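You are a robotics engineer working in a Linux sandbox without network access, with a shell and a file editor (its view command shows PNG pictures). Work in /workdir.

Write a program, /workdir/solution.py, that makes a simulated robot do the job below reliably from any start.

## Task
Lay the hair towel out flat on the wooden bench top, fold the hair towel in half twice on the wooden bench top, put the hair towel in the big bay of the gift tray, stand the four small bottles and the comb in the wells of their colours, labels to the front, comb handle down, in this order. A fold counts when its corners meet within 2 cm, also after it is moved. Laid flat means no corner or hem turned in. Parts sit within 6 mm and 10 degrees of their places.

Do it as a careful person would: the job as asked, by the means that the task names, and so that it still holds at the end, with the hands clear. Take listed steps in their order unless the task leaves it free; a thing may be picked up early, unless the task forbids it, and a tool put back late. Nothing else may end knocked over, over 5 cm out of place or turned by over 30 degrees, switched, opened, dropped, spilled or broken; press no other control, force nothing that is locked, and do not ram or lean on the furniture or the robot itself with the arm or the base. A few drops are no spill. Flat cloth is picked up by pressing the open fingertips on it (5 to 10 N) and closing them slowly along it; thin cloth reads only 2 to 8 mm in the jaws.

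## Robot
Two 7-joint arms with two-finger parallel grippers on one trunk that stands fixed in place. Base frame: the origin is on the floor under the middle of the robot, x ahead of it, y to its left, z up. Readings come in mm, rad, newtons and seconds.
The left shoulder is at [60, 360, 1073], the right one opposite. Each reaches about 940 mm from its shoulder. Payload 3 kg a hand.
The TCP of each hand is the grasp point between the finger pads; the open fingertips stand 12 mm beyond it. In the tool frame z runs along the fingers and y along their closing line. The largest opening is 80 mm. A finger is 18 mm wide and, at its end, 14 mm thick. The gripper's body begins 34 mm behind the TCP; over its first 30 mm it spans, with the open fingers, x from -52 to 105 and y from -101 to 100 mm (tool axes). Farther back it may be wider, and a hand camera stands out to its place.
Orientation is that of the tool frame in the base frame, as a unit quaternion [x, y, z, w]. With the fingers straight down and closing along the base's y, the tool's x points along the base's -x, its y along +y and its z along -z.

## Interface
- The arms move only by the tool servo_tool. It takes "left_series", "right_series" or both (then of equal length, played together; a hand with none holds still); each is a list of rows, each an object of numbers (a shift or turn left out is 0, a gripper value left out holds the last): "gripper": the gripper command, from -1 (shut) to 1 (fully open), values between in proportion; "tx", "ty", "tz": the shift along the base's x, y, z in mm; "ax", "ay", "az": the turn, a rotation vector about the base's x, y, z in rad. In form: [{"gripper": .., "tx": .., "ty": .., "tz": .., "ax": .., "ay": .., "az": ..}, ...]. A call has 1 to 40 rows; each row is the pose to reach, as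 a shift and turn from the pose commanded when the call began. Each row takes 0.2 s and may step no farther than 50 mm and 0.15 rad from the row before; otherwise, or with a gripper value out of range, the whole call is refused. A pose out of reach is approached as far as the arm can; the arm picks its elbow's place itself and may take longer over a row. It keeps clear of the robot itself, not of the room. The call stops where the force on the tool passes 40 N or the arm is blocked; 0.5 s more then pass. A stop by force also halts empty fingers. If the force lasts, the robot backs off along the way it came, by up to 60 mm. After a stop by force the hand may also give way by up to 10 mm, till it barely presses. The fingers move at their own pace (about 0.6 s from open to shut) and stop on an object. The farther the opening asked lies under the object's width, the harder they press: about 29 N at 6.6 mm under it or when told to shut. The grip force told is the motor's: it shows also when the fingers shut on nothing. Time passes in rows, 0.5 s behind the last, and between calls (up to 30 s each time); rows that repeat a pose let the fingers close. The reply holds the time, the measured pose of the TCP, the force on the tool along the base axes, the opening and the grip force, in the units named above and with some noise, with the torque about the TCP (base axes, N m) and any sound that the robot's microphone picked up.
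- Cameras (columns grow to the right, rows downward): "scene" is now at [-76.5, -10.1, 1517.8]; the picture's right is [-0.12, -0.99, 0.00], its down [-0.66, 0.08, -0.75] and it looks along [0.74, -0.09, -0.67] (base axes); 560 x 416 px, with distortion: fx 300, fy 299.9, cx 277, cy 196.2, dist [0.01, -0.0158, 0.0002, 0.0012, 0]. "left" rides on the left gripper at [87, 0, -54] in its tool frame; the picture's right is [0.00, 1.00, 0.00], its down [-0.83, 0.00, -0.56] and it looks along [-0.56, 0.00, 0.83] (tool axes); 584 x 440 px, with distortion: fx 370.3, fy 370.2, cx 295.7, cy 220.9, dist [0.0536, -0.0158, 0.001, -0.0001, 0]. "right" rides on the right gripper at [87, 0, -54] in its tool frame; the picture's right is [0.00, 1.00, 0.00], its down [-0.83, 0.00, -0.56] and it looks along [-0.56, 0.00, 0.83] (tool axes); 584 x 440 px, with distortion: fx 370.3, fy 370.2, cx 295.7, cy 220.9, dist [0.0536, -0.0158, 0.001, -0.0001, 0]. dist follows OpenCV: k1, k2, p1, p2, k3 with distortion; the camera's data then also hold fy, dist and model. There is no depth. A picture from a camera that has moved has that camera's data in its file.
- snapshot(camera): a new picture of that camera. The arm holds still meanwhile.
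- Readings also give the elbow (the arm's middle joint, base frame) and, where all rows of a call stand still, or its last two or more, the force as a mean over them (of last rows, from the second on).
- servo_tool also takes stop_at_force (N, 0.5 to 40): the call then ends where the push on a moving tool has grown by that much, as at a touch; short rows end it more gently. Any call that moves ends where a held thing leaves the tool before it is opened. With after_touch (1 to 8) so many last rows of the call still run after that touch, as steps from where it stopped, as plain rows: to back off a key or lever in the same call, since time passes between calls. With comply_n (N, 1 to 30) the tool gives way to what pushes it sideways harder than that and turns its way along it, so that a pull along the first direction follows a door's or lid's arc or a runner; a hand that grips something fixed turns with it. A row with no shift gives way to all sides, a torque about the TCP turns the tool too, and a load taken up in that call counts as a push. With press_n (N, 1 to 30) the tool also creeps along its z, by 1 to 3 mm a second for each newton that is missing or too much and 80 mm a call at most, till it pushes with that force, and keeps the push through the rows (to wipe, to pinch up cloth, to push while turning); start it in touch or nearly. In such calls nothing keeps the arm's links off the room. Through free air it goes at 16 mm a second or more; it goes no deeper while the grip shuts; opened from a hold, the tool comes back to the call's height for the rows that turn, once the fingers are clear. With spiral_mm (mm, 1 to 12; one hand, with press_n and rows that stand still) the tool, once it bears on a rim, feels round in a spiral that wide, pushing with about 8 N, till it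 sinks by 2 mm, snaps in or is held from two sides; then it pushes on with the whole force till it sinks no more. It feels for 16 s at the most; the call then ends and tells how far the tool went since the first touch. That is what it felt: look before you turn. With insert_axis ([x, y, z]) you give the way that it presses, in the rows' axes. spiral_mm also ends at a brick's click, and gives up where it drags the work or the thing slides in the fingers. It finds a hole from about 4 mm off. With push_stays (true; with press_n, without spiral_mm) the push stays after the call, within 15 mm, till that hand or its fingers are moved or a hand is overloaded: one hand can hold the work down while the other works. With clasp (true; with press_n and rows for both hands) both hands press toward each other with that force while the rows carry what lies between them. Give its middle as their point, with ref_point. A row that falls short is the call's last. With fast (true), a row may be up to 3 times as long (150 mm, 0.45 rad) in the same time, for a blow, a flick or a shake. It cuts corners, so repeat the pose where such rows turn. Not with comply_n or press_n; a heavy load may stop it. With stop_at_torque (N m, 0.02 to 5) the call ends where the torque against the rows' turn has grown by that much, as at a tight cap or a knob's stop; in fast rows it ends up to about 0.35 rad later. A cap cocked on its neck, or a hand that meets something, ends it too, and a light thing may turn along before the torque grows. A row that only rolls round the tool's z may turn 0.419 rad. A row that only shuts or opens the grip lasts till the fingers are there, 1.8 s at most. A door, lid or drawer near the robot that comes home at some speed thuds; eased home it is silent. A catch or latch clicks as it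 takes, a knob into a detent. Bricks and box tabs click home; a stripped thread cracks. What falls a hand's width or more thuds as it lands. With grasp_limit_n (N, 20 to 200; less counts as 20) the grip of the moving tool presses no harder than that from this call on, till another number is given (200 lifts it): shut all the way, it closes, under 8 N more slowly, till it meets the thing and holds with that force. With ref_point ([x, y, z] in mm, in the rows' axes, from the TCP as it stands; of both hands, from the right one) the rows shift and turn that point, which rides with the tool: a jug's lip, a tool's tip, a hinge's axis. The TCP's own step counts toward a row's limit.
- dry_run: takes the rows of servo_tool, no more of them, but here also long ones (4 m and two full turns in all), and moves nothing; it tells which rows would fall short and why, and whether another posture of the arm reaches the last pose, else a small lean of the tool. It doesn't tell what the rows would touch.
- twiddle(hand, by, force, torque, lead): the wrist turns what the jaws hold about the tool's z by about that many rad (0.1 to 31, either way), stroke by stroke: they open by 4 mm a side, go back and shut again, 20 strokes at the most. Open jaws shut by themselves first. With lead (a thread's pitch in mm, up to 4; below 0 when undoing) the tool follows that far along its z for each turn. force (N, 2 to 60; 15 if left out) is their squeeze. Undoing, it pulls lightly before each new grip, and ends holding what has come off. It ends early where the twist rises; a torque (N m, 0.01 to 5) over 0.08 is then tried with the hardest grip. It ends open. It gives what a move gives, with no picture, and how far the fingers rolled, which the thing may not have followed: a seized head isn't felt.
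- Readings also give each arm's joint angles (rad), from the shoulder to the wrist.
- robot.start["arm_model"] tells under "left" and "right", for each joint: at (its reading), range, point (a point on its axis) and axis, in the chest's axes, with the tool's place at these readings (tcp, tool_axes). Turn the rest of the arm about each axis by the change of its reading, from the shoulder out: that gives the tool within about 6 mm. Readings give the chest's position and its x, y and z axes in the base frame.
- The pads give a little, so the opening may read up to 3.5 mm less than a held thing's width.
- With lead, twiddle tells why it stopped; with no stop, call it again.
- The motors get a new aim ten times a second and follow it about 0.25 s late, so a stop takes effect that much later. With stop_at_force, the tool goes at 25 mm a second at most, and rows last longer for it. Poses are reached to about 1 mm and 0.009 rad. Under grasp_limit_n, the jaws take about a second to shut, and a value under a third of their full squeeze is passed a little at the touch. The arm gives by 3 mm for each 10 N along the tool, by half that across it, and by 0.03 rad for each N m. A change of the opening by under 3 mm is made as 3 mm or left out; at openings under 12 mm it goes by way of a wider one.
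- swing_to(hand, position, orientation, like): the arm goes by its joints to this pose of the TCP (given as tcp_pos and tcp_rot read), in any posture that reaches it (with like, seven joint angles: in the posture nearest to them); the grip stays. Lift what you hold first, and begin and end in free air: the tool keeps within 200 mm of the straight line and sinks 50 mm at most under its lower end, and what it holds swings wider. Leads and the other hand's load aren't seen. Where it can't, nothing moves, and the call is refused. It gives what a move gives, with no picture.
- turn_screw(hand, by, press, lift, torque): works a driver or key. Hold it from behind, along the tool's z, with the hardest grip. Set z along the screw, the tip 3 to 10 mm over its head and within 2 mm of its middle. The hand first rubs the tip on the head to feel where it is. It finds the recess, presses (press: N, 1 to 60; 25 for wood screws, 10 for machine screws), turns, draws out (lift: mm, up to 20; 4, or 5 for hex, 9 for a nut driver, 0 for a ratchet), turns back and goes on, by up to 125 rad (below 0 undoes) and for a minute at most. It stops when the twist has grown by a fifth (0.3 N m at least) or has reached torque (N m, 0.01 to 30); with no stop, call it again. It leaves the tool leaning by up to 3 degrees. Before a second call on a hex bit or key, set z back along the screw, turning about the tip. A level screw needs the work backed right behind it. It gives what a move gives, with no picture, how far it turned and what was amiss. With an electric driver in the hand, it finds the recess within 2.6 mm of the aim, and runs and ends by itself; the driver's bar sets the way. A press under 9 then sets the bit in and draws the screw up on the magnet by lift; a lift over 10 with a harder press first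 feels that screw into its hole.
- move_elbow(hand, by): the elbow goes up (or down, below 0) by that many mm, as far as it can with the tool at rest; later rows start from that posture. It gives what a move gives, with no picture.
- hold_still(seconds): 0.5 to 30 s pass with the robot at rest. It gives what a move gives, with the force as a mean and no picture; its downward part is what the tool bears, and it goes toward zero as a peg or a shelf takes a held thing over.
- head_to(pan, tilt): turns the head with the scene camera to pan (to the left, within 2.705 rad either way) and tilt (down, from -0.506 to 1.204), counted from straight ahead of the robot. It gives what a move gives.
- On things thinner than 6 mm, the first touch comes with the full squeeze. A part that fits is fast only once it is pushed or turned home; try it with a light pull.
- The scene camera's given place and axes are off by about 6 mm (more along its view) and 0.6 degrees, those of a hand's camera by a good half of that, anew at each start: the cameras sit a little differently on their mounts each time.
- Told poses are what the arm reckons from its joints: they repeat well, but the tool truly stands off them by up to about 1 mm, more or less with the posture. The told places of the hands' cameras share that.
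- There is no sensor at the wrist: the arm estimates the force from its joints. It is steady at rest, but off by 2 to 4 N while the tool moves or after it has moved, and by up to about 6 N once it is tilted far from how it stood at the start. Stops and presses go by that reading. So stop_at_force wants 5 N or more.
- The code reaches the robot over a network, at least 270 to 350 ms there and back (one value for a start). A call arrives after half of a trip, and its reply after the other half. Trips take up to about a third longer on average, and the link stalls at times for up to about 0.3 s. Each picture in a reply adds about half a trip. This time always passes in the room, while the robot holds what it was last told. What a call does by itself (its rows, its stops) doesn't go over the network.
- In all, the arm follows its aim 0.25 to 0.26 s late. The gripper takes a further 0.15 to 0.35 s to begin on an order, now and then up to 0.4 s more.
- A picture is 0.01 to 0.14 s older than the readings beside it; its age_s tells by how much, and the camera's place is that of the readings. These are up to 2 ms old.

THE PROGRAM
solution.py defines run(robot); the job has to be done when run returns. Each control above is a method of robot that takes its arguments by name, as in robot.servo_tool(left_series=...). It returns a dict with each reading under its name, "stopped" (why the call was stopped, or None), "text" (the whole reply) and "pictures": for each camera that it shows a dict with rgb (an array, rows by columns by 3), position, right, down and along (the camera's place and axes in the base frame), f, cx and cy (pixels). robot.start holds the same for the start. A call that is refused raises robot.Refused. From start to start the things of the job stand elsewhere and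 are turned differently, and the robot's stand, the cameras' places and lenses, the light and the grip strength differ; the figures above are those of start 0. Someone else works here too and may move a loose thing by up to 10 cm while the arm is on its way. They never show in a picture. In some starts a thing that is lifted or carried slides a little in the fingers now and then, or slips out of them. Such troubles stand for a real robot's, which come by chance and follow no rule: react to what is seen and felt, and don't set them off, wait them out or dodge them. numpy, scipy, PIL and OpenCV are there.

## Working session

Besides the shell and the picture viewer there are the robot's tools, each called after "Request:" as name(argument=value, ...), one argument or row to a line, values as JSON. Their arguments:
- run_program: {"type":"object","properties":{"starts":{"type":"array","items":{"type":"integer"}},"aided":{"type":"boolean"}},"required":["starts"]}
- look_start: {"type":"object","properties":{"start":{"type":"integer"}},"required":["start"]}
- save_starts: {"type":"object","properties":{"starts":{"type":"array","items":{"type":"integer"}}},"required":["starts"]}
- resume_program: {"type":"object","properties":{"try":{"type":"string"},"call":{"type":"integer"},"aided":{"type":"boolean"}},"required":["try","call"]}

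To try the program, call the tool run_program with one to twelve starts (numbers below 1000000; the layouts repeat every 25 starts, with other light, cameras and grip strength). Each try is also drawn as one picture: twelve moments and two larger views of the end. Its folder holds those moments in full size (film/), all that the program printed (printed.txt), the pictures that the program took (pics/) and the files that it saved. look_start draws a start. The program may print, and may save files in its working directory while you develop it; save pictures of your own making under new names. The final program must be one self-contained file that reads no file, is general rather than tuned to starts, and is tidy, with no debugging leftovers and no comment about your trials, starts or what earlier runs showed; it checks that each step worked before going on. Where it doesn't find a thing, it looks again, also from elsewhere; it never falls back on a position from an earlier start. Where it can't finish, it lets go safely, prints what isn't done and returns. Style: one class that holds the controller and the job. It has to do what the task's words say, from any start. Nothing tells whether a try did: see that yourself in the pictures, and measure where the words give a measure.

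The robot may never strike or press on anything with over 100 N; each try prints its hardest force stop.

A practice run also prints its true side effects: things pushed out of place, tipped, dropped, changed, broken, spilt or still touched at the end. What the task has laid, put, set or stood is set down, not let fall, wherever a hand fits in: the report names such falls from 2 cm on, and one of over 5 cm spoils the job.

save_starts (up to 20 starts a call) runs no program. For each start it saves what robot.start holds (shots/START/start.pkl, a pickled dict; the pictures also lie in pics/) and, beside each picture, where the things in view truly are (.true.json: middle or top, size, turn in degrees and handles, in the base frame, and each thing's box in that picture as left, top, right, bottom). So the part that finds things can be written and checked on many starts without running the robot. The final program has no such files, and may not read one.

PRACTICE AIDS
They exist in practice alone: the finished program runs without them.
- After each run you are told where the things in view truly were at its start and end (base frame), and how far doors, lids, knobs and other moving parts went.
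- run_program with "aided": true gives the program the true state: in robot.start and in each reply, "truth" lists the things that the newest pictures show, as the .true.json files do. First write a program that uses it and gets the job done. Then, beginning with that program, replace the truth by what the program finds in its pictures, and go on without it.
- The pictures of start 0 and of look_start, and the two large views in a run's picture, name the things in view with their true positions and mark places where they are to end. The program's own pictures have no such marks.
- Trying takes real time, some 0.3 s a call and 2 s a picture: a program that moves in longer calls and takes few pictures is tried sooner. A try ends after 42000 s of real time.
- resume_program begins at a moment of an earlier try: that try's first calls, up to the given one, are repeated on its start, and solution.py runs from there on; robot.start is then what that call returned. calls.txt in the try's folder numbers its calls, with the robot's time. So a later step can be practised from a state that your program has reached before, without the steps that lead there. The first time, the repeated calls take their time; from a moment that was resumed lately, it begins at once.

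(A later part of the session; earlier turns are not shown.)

View /tmp/a.png

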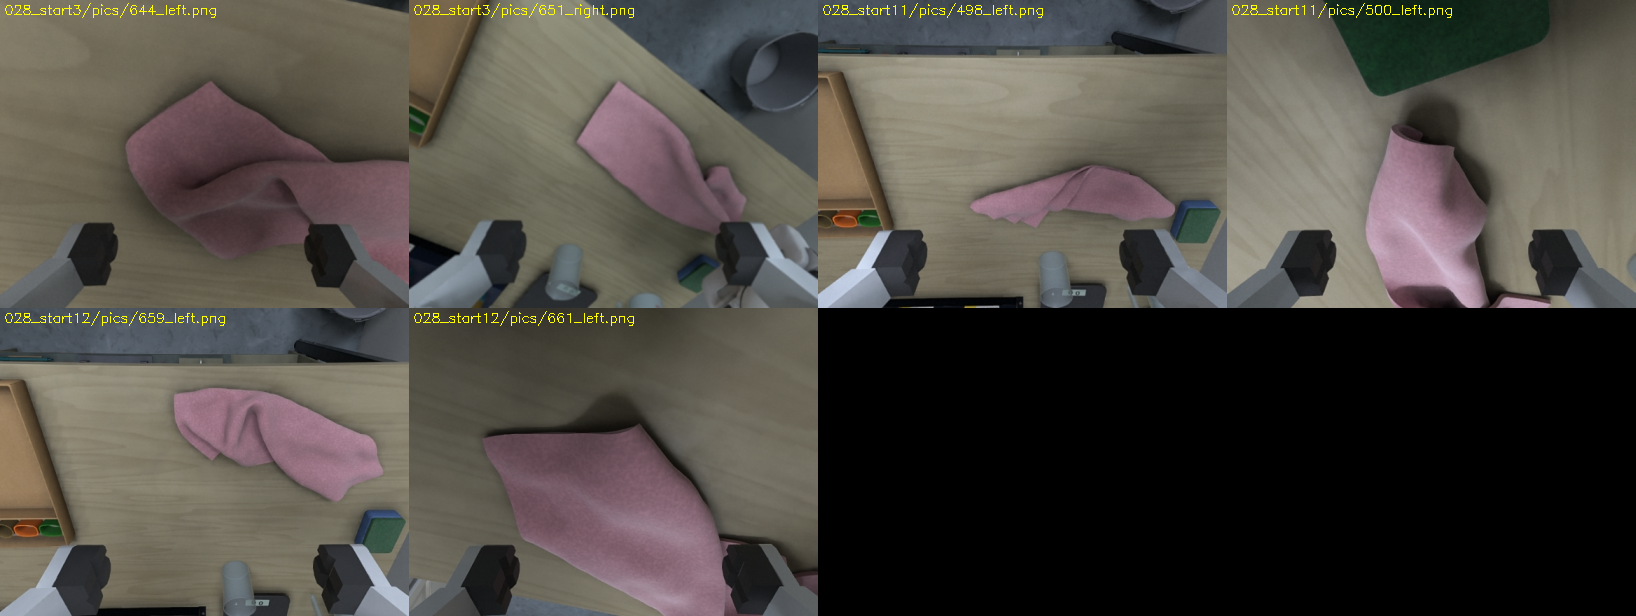

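```bash
cd /workdir && cat src/a_head.py src/c_ctrl.py
```

```text
"""Fold a hair towel into a gift tray and stand four bottles and a comb in the tray's wells.

Lengths are in mm and angles in degrees, in the robot's base frame. A tool orientation is a
yaw about the vertical and a tilt: the horizontal direction in which the fingers lean, scaled
by the angle of the lean.
"""
from collections import namedtuple
from itertools import combinations, permutations

import cv2
import numpy as np
from scipy.ndimage import gaussian_filter1d, map_coordinates, maximum_filter1d
from scipy.optimize import least_squares, minimize
from scipy.spatial.transform import Rotation

# Robot
HANDS = ('left', 'right')
SIDE = {'left': 1, 'right': -1}
SHOULDER = {'left': np.array([60., 360., 1073.]), 'right': np.array([60., -360., 1073.])}
MID_YAW = {'left': -60., 'right': 60.}      # middle of the wrist's range of turn
FINGERS_DOWN = np.diag([-1., 1., -1.])
CAMERA_AT = np.array([87., 0., -54.])       # hand camera in the tool frame
CAMERA_ALONG = np.array([-0.5615, 0., 0.8275])
UPRIGHT = np.zeros(2)

# Bench and towel
BENCH = 780.                                # height of the top
FRONT = 525.                                # x of its front edge
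WOOD = (0.04, -0.15)                        # its colour, as colours() gives it in neutral light
LONG, SHORT = 418., 290.
INSET = 35.                                 # a corner is pinched this far from its tip
HEM_INSET = 30.                             # a hem is pinched this far from its ends
STAGGER = 9.                                # the first fold is set off by this; the second takes it up

Aim = namedtuple('Aim', 'at yaw tilt gap', defaults=(None, None, None))
Corner = namedtuple('Corner', 'tip into angle flaw')
Box = namedtuple('Box', 'middle along length width')
Pinch = namedtuple('Pinch', 'aim cloth drift')


# ---------------------------------------------------------------- geometry

def vec(*values):
    return np.array(values, float)


def norm(v):
    return float(np.linalg.norm(v))


def unit(v):
    return np.asarray(v, float) / norm(v)


def heading(v):
    return float(np.degrees(np.arctan2(v[1], v[0])))


def direction(angle):
    return vec(np.cos(np.radians(angle)), np.sin(np.radians(angle)))


def right_of(v):
    return vec(v[1], -v[0])


def wrap(angle, middle=0., period=360.):
    return (angle - middle + period / 2) % period - period / 2 + middle


def cross(a, b):
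    return a[..., 0] * b[..., 1] - a[..., 1] * b[..., 0]


def turn(axis, angle):
    return Rotation.from_rotvec(unit(axis) * np.radians(angle)).as_matrix()


def tool_axes(yaw, tilt):
    lean = Rotation.from_rotvec(np.radians([tilt[1], -tilt[0], 0.])).as_matrix()
    return lean @ turn((0, 0, 1), yaw) @ FINGERS_DOWN


def yaw_and_tilt(hand, axes):
    fingers = axes[:, 2]
    tilt = fingers[:2] / max(norm(fingers[:2]), 1e-9) * np.degrees(np.arctan2(norm(fingers[:2]), -fingers[2]))
    yaw = heading((tool_axes(0., tilt).T @ axes)[:, 1][[1, 0]])
    return wrap(yaw, MID_YAW[hand]), tilt


def in_reach(hand, at, axes, limit=700.):
    """Whether the wrist behind this tool pose lies within the arm's length of the shoulder."""
    wrist = at - 207. * axes[:, 2] - SHOULDER[hand]
    depth = wrist @ axes[:, 2]
    return np.hypot(norm(wrist - depth * axes[:, 2]) - 88., depth) < limit


def least_tilt(hand, at, yaw, along=None, most=45):
    """The smallest lean (away from the shoulder, or along a line) that reaches; None if none does."""
    outward = unit((at - SHOULDER[hand])[:2])
    if along is not None:
        outward = along * np.sign(along @ outward)
    for angle in range(most + 1):
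        if in_reach(hand, at, tool_axes(yaw, angle * outward)):
            return angle * outward
    return None


# ---------------------------------------------------------------- pictures

def project(picture, points):
    """Pixel coordinates of points in space."""
    axes = np.array([picture['right'], picture['down'], picture['along']])
    local = (np.asarray(points, float) - picture['position']) @ axes.T
    depth = np.maximum(local[..., 2], 1e-3)
    x, y = local[..., 0] / depth, local[..., 1] / depth
    k1, k2, p1, p2, k3 = picture['dist']
    r2 = np.minimum(x * x + y * y, 2.5)
    radial = 1 + r2 * (k1 + r2 * (k2 + r2 * k3))
    u = x * radial + 2 * p1 * x * y + p2 * (r2 + 2 * x * x)
    v = y * radial + p1 * (r2 + 2 * y * y) + 2 * p2 * x * y
    return np.stack([picture['f'] * u + picture['cx'], picture['fy'] * v + picture['cy']], -1)


def at_height(xy, z):
    xy = np.asarray(xy, float)
    return np.concatenate([xy, np.full(xy.shape[:-1] + (1,), z)], -1)


def sample(picture, image, points, outside=0.):
    """Values of a one-channel image where the points in space appear."""
    uv = project(picture, points)
    return map_coordinates(image, [uv[..., 1], uv[..., 0]], order=1, cval=outside)


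def colours(picture, blur=0.8):
    """Log ratios of red and of blue to green, which shadows leave alone, and log brightness."""
    log = np.log(cv2.GaussianBlur(picture['rgb'].astype(np.float32), (0, 0), blur) + 3)
    cast = picture.get('cast', (0., 0.))
    return log[..., 0] - log[..., 1] - cast[0], log[..., 2] - log[..., 1] - cast[1], log[..., 1]


def pinkness(picture):
    red, blue, _ = colours(picture)
    return np.minimum.reduce([red + 0.65 * blue - 0.15, red - 0.11, blue + 0.12, 0.75 * red + 0.14 - blue])


def towel_outline(picture, low, high, z=BENCH + 3):
    """Outline of the largest pink patch in a window of the bench: anticlockwise, a point per mm."""
    grid = np.stack(np.meshgrid(np.arange(low[0], high[0]), np.arange(low[1], high[1]), indexing='ij'), -1)
    mask = (sample(picture, pinkness(picture), at_height(grid, z), -1.) > 0).astype(np.uint8)
    mask = cv2.morphologyEx(mask, cv2.MORPH_CLOSE, np.ones((3, 3), np.uint8))
    contours = cv2.findContours(mask, cv2.RETR_EXTERNAL, cv2.CHAIN_APPROX_NONE)[0]
    if not contours or max(map(cv2.contourArea, contours)) < 1200:
        return None
    ring = gaussian_filter1d(max(contours, key=cv2.contourArea)[:, 0, ::-1] + np.asarray(low, float), 1., 0, mode='wrap')
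    ring = np.vstack([ring, ring[:1]])
    run = np.r_[0, np.cumsum(np.linalg.norm(np.diff(ring, axis=0), axis=1))]
    ring = np.stack([np.interp(np.arange(run[-1]), run, ring[:, k]) for k in (0, 1)], 1)
    if area(ring) < 0:
        ring = ring[::-1]
    # Seen at a slant, the thickness of the cloth widens its outline.
    along = np.roll(ring, -4, 0) - np.roll(ring, 4, 0)
    inward = np.stack([-along[:, 1], along[:, 0]], 1) / np.maximum(np.linalg.norm(along, axis=1), 1e-6)[:, None]
    slant = np.abs(((ring - picture['position'][:2]) * inward).sum(1)) / (picture['position'][2] - z)
    return ring + inward * np.minimum(2.5 * slant, 4.)[:, None]


def area(ring):
    return float(cross(ring, np.roll(ring, -1, 0)).sum() / 2)


def towel_corners(picture, ring):
    """The points of an outline; the lower its flaw, the more a point is like a free, flat corner."""
    before, after = ring - np.roll(ring, 14, 0), np.roll(ring, -14, 0) - ring
    bend = np.degrees(np.arctan2(cross(before, after), (before * after).sum(1)))
    brightness = colours(picture, 1.3)[2]
    patch = np.array([(s, t) for s in range(7, 48, 3) for t in range(7, 48, 3) if s + t < 62], float)
    found = []
    for i in np.flatnonzero((bend > 40) & (bend == maximum_filter1d(bend, 25, mode='wrap'))):
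        middles, sides, crooked = [], [], 0.
        for sense in (-1, 1):
            edge = ring[(i + sense * np.arange(6, 42)) % len(ring)]
            middle = edge.mean(0)
            side = np.linalg.svd(edge - middle, full_matrices=False)[2][0]
            middles.append(middle)
            sides.append(side * np.sign(side @ (middle - ring[i])))
            crooked = max(crooked, np.abs(cross(edge - middle, side)).max())
        angle = np.degrees(np.arccos(np.clip(sides[0] @ sides[1], -1, 1)))
        if angle > 140:
            continue
        into = unit(sides[0] + sides[1])
        near = ring[(i + np.arange(-12, 13)) % len(ring)]
        tip = near[np.argmin(near @ into)]
        blunt = 12.
        if angle > 60:
            meet = middles[0] + sides[0] * cross(middles[1] - middles[0], sides[1]) / cross(sides[0], sides[1])
            blunt = norm(meet - tip)
            tip = meet if blunt < 8 else tip
        rough = sample(picture, brightness, at_height(tip + patch @ np.array(sides), BENCH + 5)).std()
        flaw = ((angle - 88) / 12) ** 2 + (crooked / 2.5) ** 2 + (blunt / 4) ** 2 + (rough / 0.06) ** 2
        found.append(Corner(tip, into, angle, flaw))
    return sorted(found, key=lambda corner: corner.flaw)


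def hem_clarity(picture, start, end):
    """How plainly an edge of the cloth, on the bench or on other cloth, runs from start to end."""
    brightness = colours(picture, 0.7)[2]
    along = unit(end - start)
    strip = (np.linspace(start, end, 100)[14:66, None]
             + np.arange(-30, 31)[None, :, None] * vec(-along[1], along[0]))
    shade = gaussian_filter1d(sample(picture, brightness, at_height(strip, BENCH + 7)), 1.5, 0)
    pink = sample(picture, pinkness(picture), at_height(strip, BENCH + 7), -1.) > 0
    line = np.minimum(shade[:, :-16], shade[:, 16:]) - shade[:, 8:-8]
    clarity = np.where(pink[:, :-16] != pink[:, 16:], 0.2, line * pink[:, 8:-8]).max(1)
    return float(np.percentile(clarity, 15))


def bare_hem(ring, right, left):
    """Whether the outline runs from one corner to the other as a single, gently bent long hem."""
    first, last = (np.argmin(np.linalg.norm(ring - corner.tip, axis=1)) for corner in (left, right))
    edge = np.roll(ring, -first, 0)[:(last - first) % len(ring) + 1:20]
    if abs(((last - first) % len(ring)) - LONG) > 25:
        return False
    steps = np.diff(edge[1:], axis=0)
    return np.abs(cross(steps[:-1], steps[1:])).max() < 0.3 * 20 ** 2


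def box_round(ring, along):
    """The rectangle round an outline whose length runs in a given direction."""
    axes = np.array([along, right_of(along)])
    low, high = (ring @ axes.T).min(0), (ring @ axes.T).max(0)
    return Box((low + high) / 2 @ axes, along, *(high - low))


def point_towards(ring, away, near=None):
    """Where an outline reaches farthest in a direction, as a corner to pinch."""
    reach = ring @ away
    if near is not None:
        reach = np.where(np.linalg.norm(ring - near, axis=1) < 45, reach, -np.inf)
    i = int(np.argmax(reach))
    around = ring[(i + np.arange(-30, 31)) % len(ring)]
    i += int(np.flatnonzero(around @ away > ring[i] @ away - 8).mean()) - 30
    tip, before, after = ring[np.array([i, i - 60, i + 60]) % len(ring)]
    angle = abs(wrap(heading(before - tip) - heading(after - tip)))
    into = unit(unit(before - tip) + unit(after - tip)) if angle < 140 else -away
    return Corner(tip, into, angle, np.inf)


def mount_error(picture, tcp, axes, gap):
    """Shift (along its own axes) and roll of a hand camera that put the finger pads where they show."""
    log = np.log(cv2.GaussianBlur(picture['rgb'].astype(np.float32).sum(2), (0, 0), 0.7) + 30)
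    across, down = cv2.Sobel(log, -1, 1, 0) / 8, cv2.Sobel(log, -1, 0, 1) / 8
    marks, seen = [], []
    for side in (-1, 1):
        pad = tcp + np.array([[9, side * (gap / 2 + 5), 12], [-8, side * gap / 2, 9]]) @ axes.T
        (u_end, v_end), (u_face, v_face) = np.round(project(picture, pad))
        end = cv2.getRectSubPix(cv2.blur(np.clip(-down, -.3, .3), (27, 1)), (101, 101), (u_end, v_end))
        face = cv2.getRectSubPix(cv2.blur(np.clip(-side * across, -.3, .3), (1, 17)), (101, 101), (u_face, v_face))
        fit = (np.minimum(end, face) + 0.3 * (end + face))[4:-4, 4:-4]
        row, column = np.add(np.unravel_index(np.argmax(fit), fit.shape), 4)
        if min(end[row, column], face[row, column]) < 0.035:
            return None
        steps = np.arange(-3, 4)
        marks.append(pad)
        seen += [v_end + row - 50 + np.average(steps, weights=np.maximum(end[row + steps, column], 0) ** 2),
                 u_face + column - 50 + np.average(steps, weights=np.maximum(face[row, column + steps], 0) ** 2)]

    def misfit(error):
        pixels = project(remounted(picture, error), np.array(marks))
        return np.stack([pixels[:, 0, 1], pixels[:, 1, 0]], 1).ravel() - seen

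    error = least_squares(misfit, np.zeros(4)).x
    return error if norm(error[:3]) < 16 and abs(error[3]) < 1.5 else None


def remounted(picture, error):
    roll = turn(picture['along'], error[3])
    shift = error[:3] @ np.array([picture['right'], picture['down'], picture['along']])
    return {**picture, 'position': picture['position'] + shift,
            'right': roll @ picture['right'], 'down': roll @ picture['down']}


class Setback(Exception):
    """A step did not go as planned; the caller looks again and starts it anew."""


class GiftPacker:
    """Drives the two arms and does the job."""

    def __init__(self, robot):
        self.robot = robot
        self.state = dict(robot.start)
        self.mount = {hand: np.zeros(4) for hand in HANDS}
        self.cast = {}
        self.cloth = {}         # hand -> direction of the cloth that it holds, counted from its yaw
        self.lane = None        # y where the free part of the bench begins, left of the tray

    # ------------------------------------------------------------ controller

    def call(self, control, **arguments):
        try:
            reply = getattr(self.robot, control)(**arguments)
        except self.robot.Refused as refusal:
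            raise Setback(f'{control} was refused: {refusal}')
        self.state.update(reply)
        return reply

    def tcp(self, hand):
        return np.array(self.state[f'{hand}_tcp_pos'], float)

    def axes(self, hand):
        return Rotation.from_quat(self.state[f'{hand}_tcp_rot']).as_matrix()

    def yaw(self, hand):
        return yaw_and_tilt(hand, self.axes(hand))[0]

    def tilt(self, hand):
        return yaw_and_tilt(hand, self.axes(hand))[1]

    def gap(self, hand):
        return self.state[f'{hand}_width']

    def move(self, ways, step=45., swing=8., rest=0, **options):
        """Takes each hand of `ways` through its aims, together, by `step` mm and `swing` degrees a row.

        An aim without yaw or gap keeps it; one without tilt leans only as far as the reach needs.
        Returns why the motion was cut short, or None.
        """
        ways = {hand: [way] if isinstance(way, Aim) else way for hand, way in ways.items()}
        last = {hand: np.r_[self.tcp(hand), self.yaw(hand), self.tilt(hand)] for hand in ways}
        rows = []
        for aims in zip(*ways.values()):
            goals, count = {}, 1
            for hand, aim in zip(ways, aims):
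                yaw = last[hand][3] if aim.yaw is None else aim.yaw
                tilt = least_tilt(hand, aim.at, yaw) if aim.tilt is None else aim.tilt
                if tilt is None:
                    raise Setback(f'the {hand} hand cannot reach {np.round(aim.at)}')
                goals[hand] = np.r_[aim.at, yaw, tilt]
                change = goals[hand] - last[hand]
                turning = np.hypot(change[3], norm(change[4:])) * (1 + norm(tilt) / 200)
                count = max(count, int(np.ceil(max(norm(change[:3]) / step, turning / swing))))
            for k in range(1, count + 1):
                rows.append({hand: (last[hand] + (goals[hand] - last[hand]) * k / count, aim.gap)
                             for hand, aim in zip(ways, aims)})
            last = goals
        return self.play(rows + rows[-1:] * rest, **options)

    def play(self, rows, **options):
        """Sends rows of absolute poses, in as many calls as they need."""
        base = {hand: (self.tcp(hand), self.axes(hand)) for hand in rows[0]}
        while rows:
            series = {hand: [] for hand in base}
            for row in rows[:40]:
                poses = {hand: (pose[:3], tool_axes(pose[3], pose[4:])) for hand, (pose, _) in row.items()}
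                turns = {hand: Rotation.from_matrix(poses[hand][1] @ base[hand][1].T).as_rotvec() for hand in row}
                if max(map(norm, turns.values())) > 2.8:
                    break
                for hand, (_, gap) in row.items():
                    values = np.r_[poses[hand][0] - base[hand][0], turns[hand]]
                    entry = dict(zip(('tx', 'ty', 'tz', 'ax', 'ay', 'az'), values.tolist()))
                    series[hand].append(entry if gap is None else {**entry, 'gripper': gap / 40. - 1})
                reached, rows = poses, rows[1:]
            base = reached
            stopped = self.call('servo_tool', **{f'{hand}_series': s for hand, s in series.items()}, **options)['stopped']
            if stopped:
                return stopped
        short = [hand for hand in base if norm(self.tcp(hand) - base[hand][0]) > 15]
        return f'the {short[0]} hand fell short of {np.round(base[short[0]][0])}' if short else None

    def go(self, ways, **options):
        """Like move, where nothing should get in the way."""
        stopped = self.move(ways, **options)
        if stopped:
            raise Setback(stopped)

    def shifted(self, hand, shift, gap=None):
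        return Aim(self.tcp(hand) + shift, None, None if shift[2] > 20 else self.tilt(hand), gap)

    def picture(self, camera):
        picture = self.call('snapshot', camera=camera)['pictures'][camera]
        picture = {key: np.asarray(value) for key, value in picture.items()}
        picture['cast'] = self.cast.get(camera, (0., 0.))
        return remounted(picture, self.mount[camera]) if camera in HANDS else picture

    @staticmethod
    def viewpoint(target, distance, yaw, dip=0.):
        """The aim from which the hand camera looks at a target; a dip of 34 looks straight down."""
        tilt = -dip * direction(yaw)
        axes = tool_axes(yaw, tilt)
        return Aim(target - axes @ (CAMERA_ALONG * distance + CAMERA_AT), yaw, tilt, 80.)

    @staticmethod
    def parking(hand):
        return Aim(vec(400., SIDE[hand] * 520., 1120.), 0., UPRIGHT, 80.)

    def park(self, *hands):
        hands = [hand for hand in hands if norm(self.tcp(hand) - self.parking(hand).at) > 10]
        if hands:
            self.go({hand: [Aim(vec(*self.tcp(hand)[:2], max(self.tcp(hand)[2], 1000.)), gap=80.), self.parking(hand)]
                     for hand in hands})

    def calibrate(self, hand):
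        """Finds how the hand camera sits and tints, with its fingers and the bare wood in view."""
        for x, y, z in ((600., 130., 960.), (650., 180., 930.), (560., 100., 930.)):
            y = self.lane + (y if hand == 'right' else 560. - y)
            self.go({hand: Aim(vec(x, y, z), 0., UPRIGHT, 80.)}, rest=1)
            picture = self.picture(hand)
            error = mount_error(picture, self.tcp(hand), self.axes(hand), self.gap(hand))
            if error is not None:
                self.mount[hand] = error
                self.cast[hand] = self.colour_cast(picture)
                return
        print(f'The {hand} camera could not be checked against its fingers; using it as told.')

    def colour_cast(self, picture):
        red, blue, _ = colours({**picture, 'cast': (0., 0.)}, 2.)
        grid = at_height(np.mgrid[FRONT + 15:900:6, self.lane + 20:self.lane + 560:6].reshape(2, -1).T, BENCH)
        red, blue = sample(picture, red, grid, np.nan), sample(picture, blue, grid, np.nan)
        sums = red + blue
        low, high = np.nanpercentile(sums, (10, 35))
        wood = (sums >= low) & (sums <= high)
        return np.median(red[wood]) - WOOD[0], np.median(blue[wood]) - WOOD[1]
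```

```bash
cd /workdir && cat src/d_towel.py src/e_fold.py
```

```text
    # ------------------------------------------------------------ seeing and holding the towel

    def survey(self, hand):
        """A picture of the free part of the bench and the towel's outline in it."""
        for x, y, distance in ((690., 290., 500.), (680., 150., 560.), (680., 400., 560.)):
            yaw = 0. if hand == 'left' else 35.
            self.go({hand: [self.shifted(hand, vec(0, 0, max(0., 950. - self.tcp(hand)[2]))),
                            self.viewpoint(vec(x, self.lane + y, BENCH), distance, yaw, 5.)]}, rest=1)
            picture = self.picture(hand)
            ring = towel_outline(picture, (FRONT - 90, self.lane - 260), (970, self.lane + 720))
            if ring is not None:
                return picture, ring
        raise Setback('the towel is not to be seen')

    def close_up(self, hand, corner):
        """The corner as the hand that hovers over it sees it."""
        picture = self.picture(hand)
        ring = towel_outline(picture, corner.tip - 110, corner.tip + 110)
        if ring is not None:
            for seen in towel_corners(picture, ring):
                if norm(seen.tip - corner.tip) < 18 and seen.into @ corner.into > 0.85 and seen.flaw < 12:
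                    return seen
            seen = point_towards(ring, -corner.into, corner.tip)
            if norm(seen.tip - corner.tip) < 22 and seen.into @ corner.into > 0.5:
                return seen
        raise Setback('the corner is not where it was')

    @staticmethod
    def corner_pinch(hand, corner):
        """Fingers on either side of a corner's middle line, both tips level; None if out of reach."""
        at = vec(*(corner.tip + INSET * corner.into), BENCH + 24)
        yaw = wrap(heading(corner.into), MID_YAW[hand])
        if abs(yaw - MID_YAW[hand]) > 125:
            yaw = wrap(yaw, MID_YAW[hand], 180.)
        tilt = least_tilt(hand, at, yaw, corner.into, 14)
        return None if tilt is None or at[0] < FRONT + 12 else Pinch(Aim(at, yaw, tilt, 52.), corner.into, UPRIGHT)

    @staticmethod
    def hem_pinch(hand, corner):
        """Next to a near corner, one finger stands on the cloth and the other pushes the hem up to it."""
        angle = wrap(heading(corner.into) + SIDE[hand] * 45)
        across, yaw = direction(angle), angle - SIDE[hand] * 90
        at = vec(*(corner.tip + 14 * across + HEM_INSET * direction(yaw)), BENCH + 20)
        usable = abs(angle) < 45 and at[0] > FRONT + 24 and in_reach(hand, at, tool_axes(yaw, 3 * across))
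        return Pinch(Aim(at, yaw, 3 * across, 44.), across, across) if usable else None

    def take(self, corners, plan):
        """Looks closely at each hand's corner and pinches the cloth as `plan` has it; returns the corners."""
        pinches = {hand: plan(hand, corner) for hand, corner in corners.items()}
        if None in pinches.values():
            raise Setback('the corner is out of reach')
        self.go({hand: Aim(vec(*pinch.aim.at[:2], BENCH + 110), pinch.aim.yaw, None, 80.)
                 for hand, pinch in pinches.items()}, rest=1)
        corners = {hand: self.close_up(hand, corner) for hand, corner in corners.items()}
        for hand, corner in corners.items():
            pinch = plan(hand, corner) or pinches[hand]
            pinches[hand] = pinch._replace(aim=pinch.aim._replace(yaw=wrap(pinch.aim.yaw, self.yaw(hand), 180.)))
        self.pinch(pinches)
        return corners

    def pinch(self, pinches):
        """Presses the open fingertips on the cloth, shuts them slowly along it and lifts it a little."""
        self.go({hand: [aim._replace(at=aim.at + (0, 0, 40)), aim] for hand, (aim, _, _) in pinches.items()})
        series = {}
        for hand, (aim, cloth, drift) in pinches.items():
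            gaps = [aim.gap] * 5 + list(np.linspace(aim.gap, 14., int((aim.gap - 14) / 7) + 1)[1:]) + [0.] * 4
            series[f'{hand}_series'] = [{'gripper': gap / 40. - 1, 'tx': drift[0] * (aim.gap - gap) / 2,
                                         'ty': drift[1] * (aim.gap - gap) / 2} for gap in gaps]
            self.cloth[hand] = wrap(heading(cloth) - aim.yaw)
        if self.call('servo_tool', **series, press_n=7., grasp_limit_n=60.)['stopped']:
            self.call('servo_tool', **{key: [{'gripper': -1.}] * 4 for key in series}, press_n=7.)
        self.go({hand: self.shifted(hand, vec(*(12 * pinch.cloth), 45)) for hand, pinch in pinches.items()}, step=25.)
        self.check_hold(*pinches)

    def check_hold(self, *hands):
        for hand in hands:
            if not 1.2 < self.gap(hand) < 12.5:
                raise Setback(f'the {hand} hand has no hold on the cloth')

    def trailing(self, hand, angle):
        """The yaw at which the held cloth leaves the fingers in a given direction."""
        yaw = wrap(angle - self.cloth[hand], MID_YAW[hand])
        return float(np.clip(yaw, MID_YAW[hand] - 135, MID_YAW[hand] + 135))

    def let_go(self, *hands):
        """Opens the fingers and lifts them off, away from the cloth, so that its edge unrolls outward."""
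        away = {hand: -direction(self.yaw(hand) + self.cloth.pop(hand)) for hand in hands}
        self.go({hand: [self.shifted(hand, vec(0, 0, 0), 44.)] * 5
                 + [Aim(self.tcp(hand) + vec(*(reach * away[hand]), rise)) for reach, rise in ((15, 5), (28, 25), (28, 90))]
                 for hand in hands})

    def put_down(self):
        """Lays whatever cloth is still held on the free part of the bench, and clears the view."""
        self.cloth = {hand: angle for hand, angle in self.cloth.items() if self.gap(hand) > 1.2}
        if self.cloth:
            half = min(norm(self.tcp('left') - self.tcp('right')) / 2, 150.)
            if len(self.cloth) == 1:
                self.park(*set(HANDS) - set(self.cloth))
                half = 20.
            self.move({hand: [Aim(vec(x, self.lane + 270 + SIDE[hand] * half, z), -SIDE[hand] * 60.)
                              for x, z in ((570., 1150.), (760., 830.))] for hand in self.cloth}, step=30.)
            self.let_go(*self.cloth)
        self.park('right')

    # ------------------------------------------------------------ laying the towel out

    def drag_out(self, hand):
        """Hangs the towel from one hand and draws it out along the bench, its lowest point last."""
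        def place(x, along, z):
            return vec(x, self.lane + 310 + SIDE[hand] * along, z)

        yaw = self.trailing(hand, -SIDE[hand] * 90.)
        here = self.tcp(hand)
        self.go({hand: [Aim(vec(*(here + place(640, -100, 0))[:2] / 2, 1120.)), Aim(place(610, -240, 1300), yaw)]},
                step=35., rest=3)
        self.go({hand: [Aim(place(*p)) for p in ((615, -210, 1268), (630, -100, 1215), (655, 50, 1090),
                                                 (680, 190, 940), (690, 270, 850))]}, step=30.)
        self.check_hold(hand)

    def drape(self, middle, span, end, slant=None):
        """Spreads the towel between the hands, hangs it before the bench and draws it up over the edge.

        With a slant, the cloth leaves the hands that far turned and `span` is only the most it may give.
        """
        def pair(x, half, z):
            return {hand: Aim(vec(x, middle + SIDE[hand] * half, z),
                              self.trailing(hand, -SIDE[hand] * slant) if slant else -SIDE[hand] * 90.) for hand in HANDS}

        half = span / 2
        if slant:
            half = min(span, norm((self.tcp('left') - self.tcp('right'))[:2]) + 20) / 2 - 25
            self.go(pair(600., half, 1110.), step=35.)
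            self.move(pair(600., span / 2 + 15, 1110.), step=10., stop_at_force=5.)
            half = (self.tcp('left')[1] - self.tcp('right')[1]) / 2 - 6
        else:
            self.go(pair(600., half - 5, 1110.), step=35.)
        self.check_hold(*HANDS)
        self.go(pair(470., half, 1090.), step=30., rest=3)
        way = [pair(x, half, z) for x, z in ((470., 960.), (560., 920.), (end - 90, 850.), (end, 822. if slant else 806.))]
        self.go({hand: [aims[hand] for aims in way] for hand in HANDS}, step=30.)
        self.check_hold(*HANDS)

    def flat_corners(self, picture, ring):
        """The near and the far corners, by hand, if the towel lies flat and squarely where it can be folded."""
        corners = [corner for corner in towel_corners(picture, ring) if corner.flaw < 8][:4]
        if len(corners) < 4 or area(ring) < 0.95 * LONG * SHORT:
            return None
        corners.sort(key=lambda corner: corner.tip[0])
        near, far = (dict(zip(HANDS, sorted(corners[k:k + 2], key=lambda corner: -corner.tip[1]))) for k in (0, 2))
        misfit = [norm(far[hand].tip - near[hand].tip) - SHORT for hand in HANDS]
        misfit += [norm(ends['left'].tip - ends['right'].tip) - LONG for ends in (near, far)]
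        misfit += [0.7 * (norm(far['left'].tip - near['right'].tip) - norm(far['right'].tip - near['left'].tip))]
        placed = (all(self.hem_pinch(hand, near[hand]) and far[hand].tip[0] < 880 for hand in HANDS)
                  and abs(far['right'].tip[1] - self.towel_right()) < 35)
        return (near, far) if placed and max(map(abs, misfit)) < 15 else None

    def near_hem(self, ring, corners):
        """The two ends of a long hem that lies bare and flat on the robot's side, or None."""
        for ends in combinations([corner for corner in corners if corner.flaw < 5], 2):
            right, left = sorted(ends, key=lambda corner: corner.tip[1])
            if bare_hem(ring, right, left) and self.hem_pinch('left', left) and self.hem_pinch('right', right):
                return {'left': left, 'right': right}
        return None

    def top_hem(self, picture, corners, held=None):
        """The two ends of a long hem that lies on top of the rest and that the hands can pinch, or None."""
        hems = []
        for first, other in permutations(corners + ([held] if held else []), 2):
            hem = other.tip - first.tip
            right, left = (first, other) if hem[1] > 0 else (other, first)
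            if (first.flaw < 8 and 0.45 < first.into @ unit(hem) < 0.9 and other.into @ hem < 0
                    and -45 < norm(hem) - LONG < 30 and abs(hem[1]) > 260
                    and self.corner_pinch('left', left) and (right is held or self.corner_pinch('right', right))
                    and hem_clarity(picture, first.tip, other.tip) > 0.05):
                hems.append((right is not held, first.flaw + min(other.flaw, 20), len(hems), left, right))
        return dict(zip(HANDS, min(hems)[3:])) if hems else None

    def towel_right(self):
        """y of the flat towel's right edge: clear of the tray, and in reach of the left hand."""
        return max(self.lane + 35., -60.)

    def lay_roughly(self, ends):
        self.take(ends, self.corner_pinch)
        self.drape(self.towel_right() + LONG / 2, LONG - 1.4 * INSET, FRONT + SHORT - 15, 135.)
        self.let_go(*HANDS)

    def lay_neatly(self, ends):
        self.take(ends, self.hem_pinch)
        self.drape(self.towel_right() + LONG / 2, LONG - 2 * HEM_INSET, FRONT + SHORT - 3)
        self.cloth = {hand: -SIDE[hand] * 90. for hand in HANDS}
        self.let_go(*HANDS)

    def open_by_diagonal(self, corner):
        """From one corner, finds the opposite one and lays the towel doubled between the two."""
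        self.take({'left': corner}, self.corner_pinch)
        self.drag_out('left')
        picture, ring = self.survey('right')
        held = self.tcp('left')[:2]
        ring_right = ring[ring[:, 1] < held[1]]
        free = ring_right[np.argmax(np.linalg.norm(ring_right - held, axis=1))] if len(ring_right) else held
        if norm(free - held) < 410:
            self.let_go('left')
            return
        self.take({'right': point_towards(ring, unit(free - held))}, self.corner_pinch)
        self.drape(self.lane + 290., np.hypot(LONG, SHORT) - 2 * INSET, 790., 90.)
        self.let_go('left')
        picture, ring = self.survey('left')
        into = direction(self.yaw('right') + self.cloth['right'])
        held = Corner(self.tcp('right')[:2] - INSET * into, into, 0., np.inf)
        corners = [corner for corner in towel_corners(picture, ring) if norm(corner.tip - held.tip) > 150]
        ends = self.top_hem(picture, corners, held)
        if ends and ends['right'] is held:
            self.lay_roughly({'left': ends['left']})
        else:
            self.let_go('right')

    def lay_flat(self):
        """Works on the towel until it lies flat; returns its near and its far corners."""
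        for _ in range(12):
            try:
                self.put_down()
                picture, ring = self.survey('left')
                corners = towel_corners(picture, ring)
                if flat := self.flat_corners(picture, ring):
                    return flat
                if ends := self.near_hem(ring, corners):
                    self.lay_neatly(ends)
                elif ends := self.top_hem(picture, corners):
                    self.lay_roughly(ends)
                else:
                    corners += [point_towards(ring, direction(angle)) for angle in (135., 90., 180., -90.)]
                    corners = [corner for corner in corners if self.corner_pinch('left', corner)]
                    if not corners:
                        raise Setback('no corner of the towel is in reach')
                    self.open_by_diagonal(min(corners, key=lambda corner: min(corner.flaw, 30) + corner.tip[0] / 40))
            except Setback as setback:
                print(f'Laying the towel out: {setback}.')
        raise Setback('the towel could not be laid flat')

    # ------------------------------------------------------------ folding

    def turn_over(self, ends, onward, height):
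        """Carries the held edge over in an arch until the rear fingertip pins it at each hand's aim.

        That finger stays put while the other opens, so the edge unrolls from a known place.
        """
        ways, opening = {}, {}
        for hand, end in ends.items():
            tilt = least_tilt(hand, end.at + vec(*(20 * onward), 10), end.yaw)
            if tilt is None:
                raise Setback('the fold is out of reach')
            tilt = tilt + max(0., 5. - tilt @ onward) * onward
            axes = tool_axes(end.yaw, tilt)
            spread = axes[:, 1] * np.sign(axes[:2, 1] @ onward)
            start, goal = self.tcp(hand), end.at - 12 * axes[:, 2] + 2 * spread + (0, 0, 8 * spread[2] + 5 * abs(axes[2, 0]))
            ways[hand] = [Aim(start + (goal - start) * (1 - np.cos(np.pi * part)) / 2 + (0, 0, height * np.sin(np.pi * part)),
                              self.yaw(hand) + (end.yaw - self.yaw(hand)) * part,
                              self.tilt(hand) + (tilt - self.tilt(hand)) * min(1., 1.3 * part))
                          for part in np.linspace(0, 1, 9)[1:]]
            opening[hand] = [Aim(goal + spread * out + (0, 0, rise), end.yaw, tilt, gap) for gap, out, rise in REL[len(ends)]]
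            opening[hand].append(Aim(goal + spread * 20 + (0, 0, 70)))
        self.go(ways, step=30., rest=1)
        print('OVER', self.tw(), _f([self.tcp(h) for h in ends]), _f([self.tilt(h) for h in ends]), _f([self.state[h + '_ft_force'] for h in ends]))
        self.check_hold(*ends)
        self.cloth.clear()
        self.go(opening)

    def fold_once(self, near, far):
        """Lays the near hem on the far one; returns the outer far corner at each end of the strip."""
        self.go({hand: Aim(vec(*(corner.tip + 30 * corner.into), BENCH + 130), -SIDE[hand] * 90., None, 80.)
                 for hand, corner in far.items()}, rest=1)
        far = {hand: self.close_up(hand, corner) for hand, corner in far.items()}
        if max(corner.flaw for corner in far.values()) > 8:
            raise Setback('a far corner does not lie flat')
        self.take(near, self.hem_pinch)
        along = unit(far['left'].tip - far['right'].tip)
        across = right_of(along)
        middle = (far['left'].tip + far['right'].tip) / 2
        self.turn_over({hand: Aim(vec(*(middle - 42 * across + (SIDE[hand] * (LONG / 2 - HEM_INSET) - STAGGER) * along),
                                      BENCH + 8), heading(across) - SIDE[hand] * 90) for hand in HANDS}, across, 70.)

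        self.go({hand: Aim(vec(*(far[hand].tip - 70 * across - SIDE[hand] * 20 * along), BENCH + 150), -SIDE[hand] * 90., None, 80.)
                 for hand in HANDS}, rest=1)
        tips = {}
        for hand in HANDS:
            outward = SIDE[hand] * along
            ring = towel_outline(self.picture(hand), far[hand].tip - (220, 120), far[hand].tip + (80, 120), BENCH + 8)
            if ring is None:
                raise Setback('the folded towel is not where it was')
            end = box_round(ring[ring @ outward > (ring @ outward).max() - 70], along)
            tips[hand] = end.middle + end.length / 2 * outward + end.width / 2 * across
            print('END', hand, _f(end), _f(tips[hand] - far[hand].tip))
        return tips

    def fold_twice(self, tips):
        """Lays the left end of the strip on its right end."""
        along = unit(tips['left'] - tips['right'])
        across = right_of(along)
        grip = Aim(vec(*(tips['left'] - (V['gap'] / 2 - 6) * along - V['off'] * across), BENCH + 25), heading(across), -5 * along, V['gap'])
        self.go({'left': grip._replace(at=grip.at + (0, 0, 80)), 'right': self.parking('right')})
        self.pinch({'left': Pinch(grip, -along, -along)})
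        end = tips['right'] + (V['gap'] - 4 + STAGGER) * along - V['off'] * across
        self.turn_over({'left': Aim(vec(*end, BENCH + 16), heading(across))}, -along, 115.)
        return self.find_packet('left', tips['right'] + 105 * along - 75 * across, along)

    def find_packet(self, hand, middle, along):
        """The rectangle round the twice folded towel; its length runs from the open end to the spine."""
        self.go({hand: self.viewpoint(vec(*middle, BENCH), 300., 0., 10.)}, rest=1)
        ring = towel_outline(self.picture(hand), middle - 220, middle + 220, BENCH + 15)
        if ring is None:
            raise Setback('the folded towel is not where it was')
        return box_round(ring, direction(wrap(cv2.minAreaRect(ring.astype(np.float32))[2], heading(along), 90.)))
```

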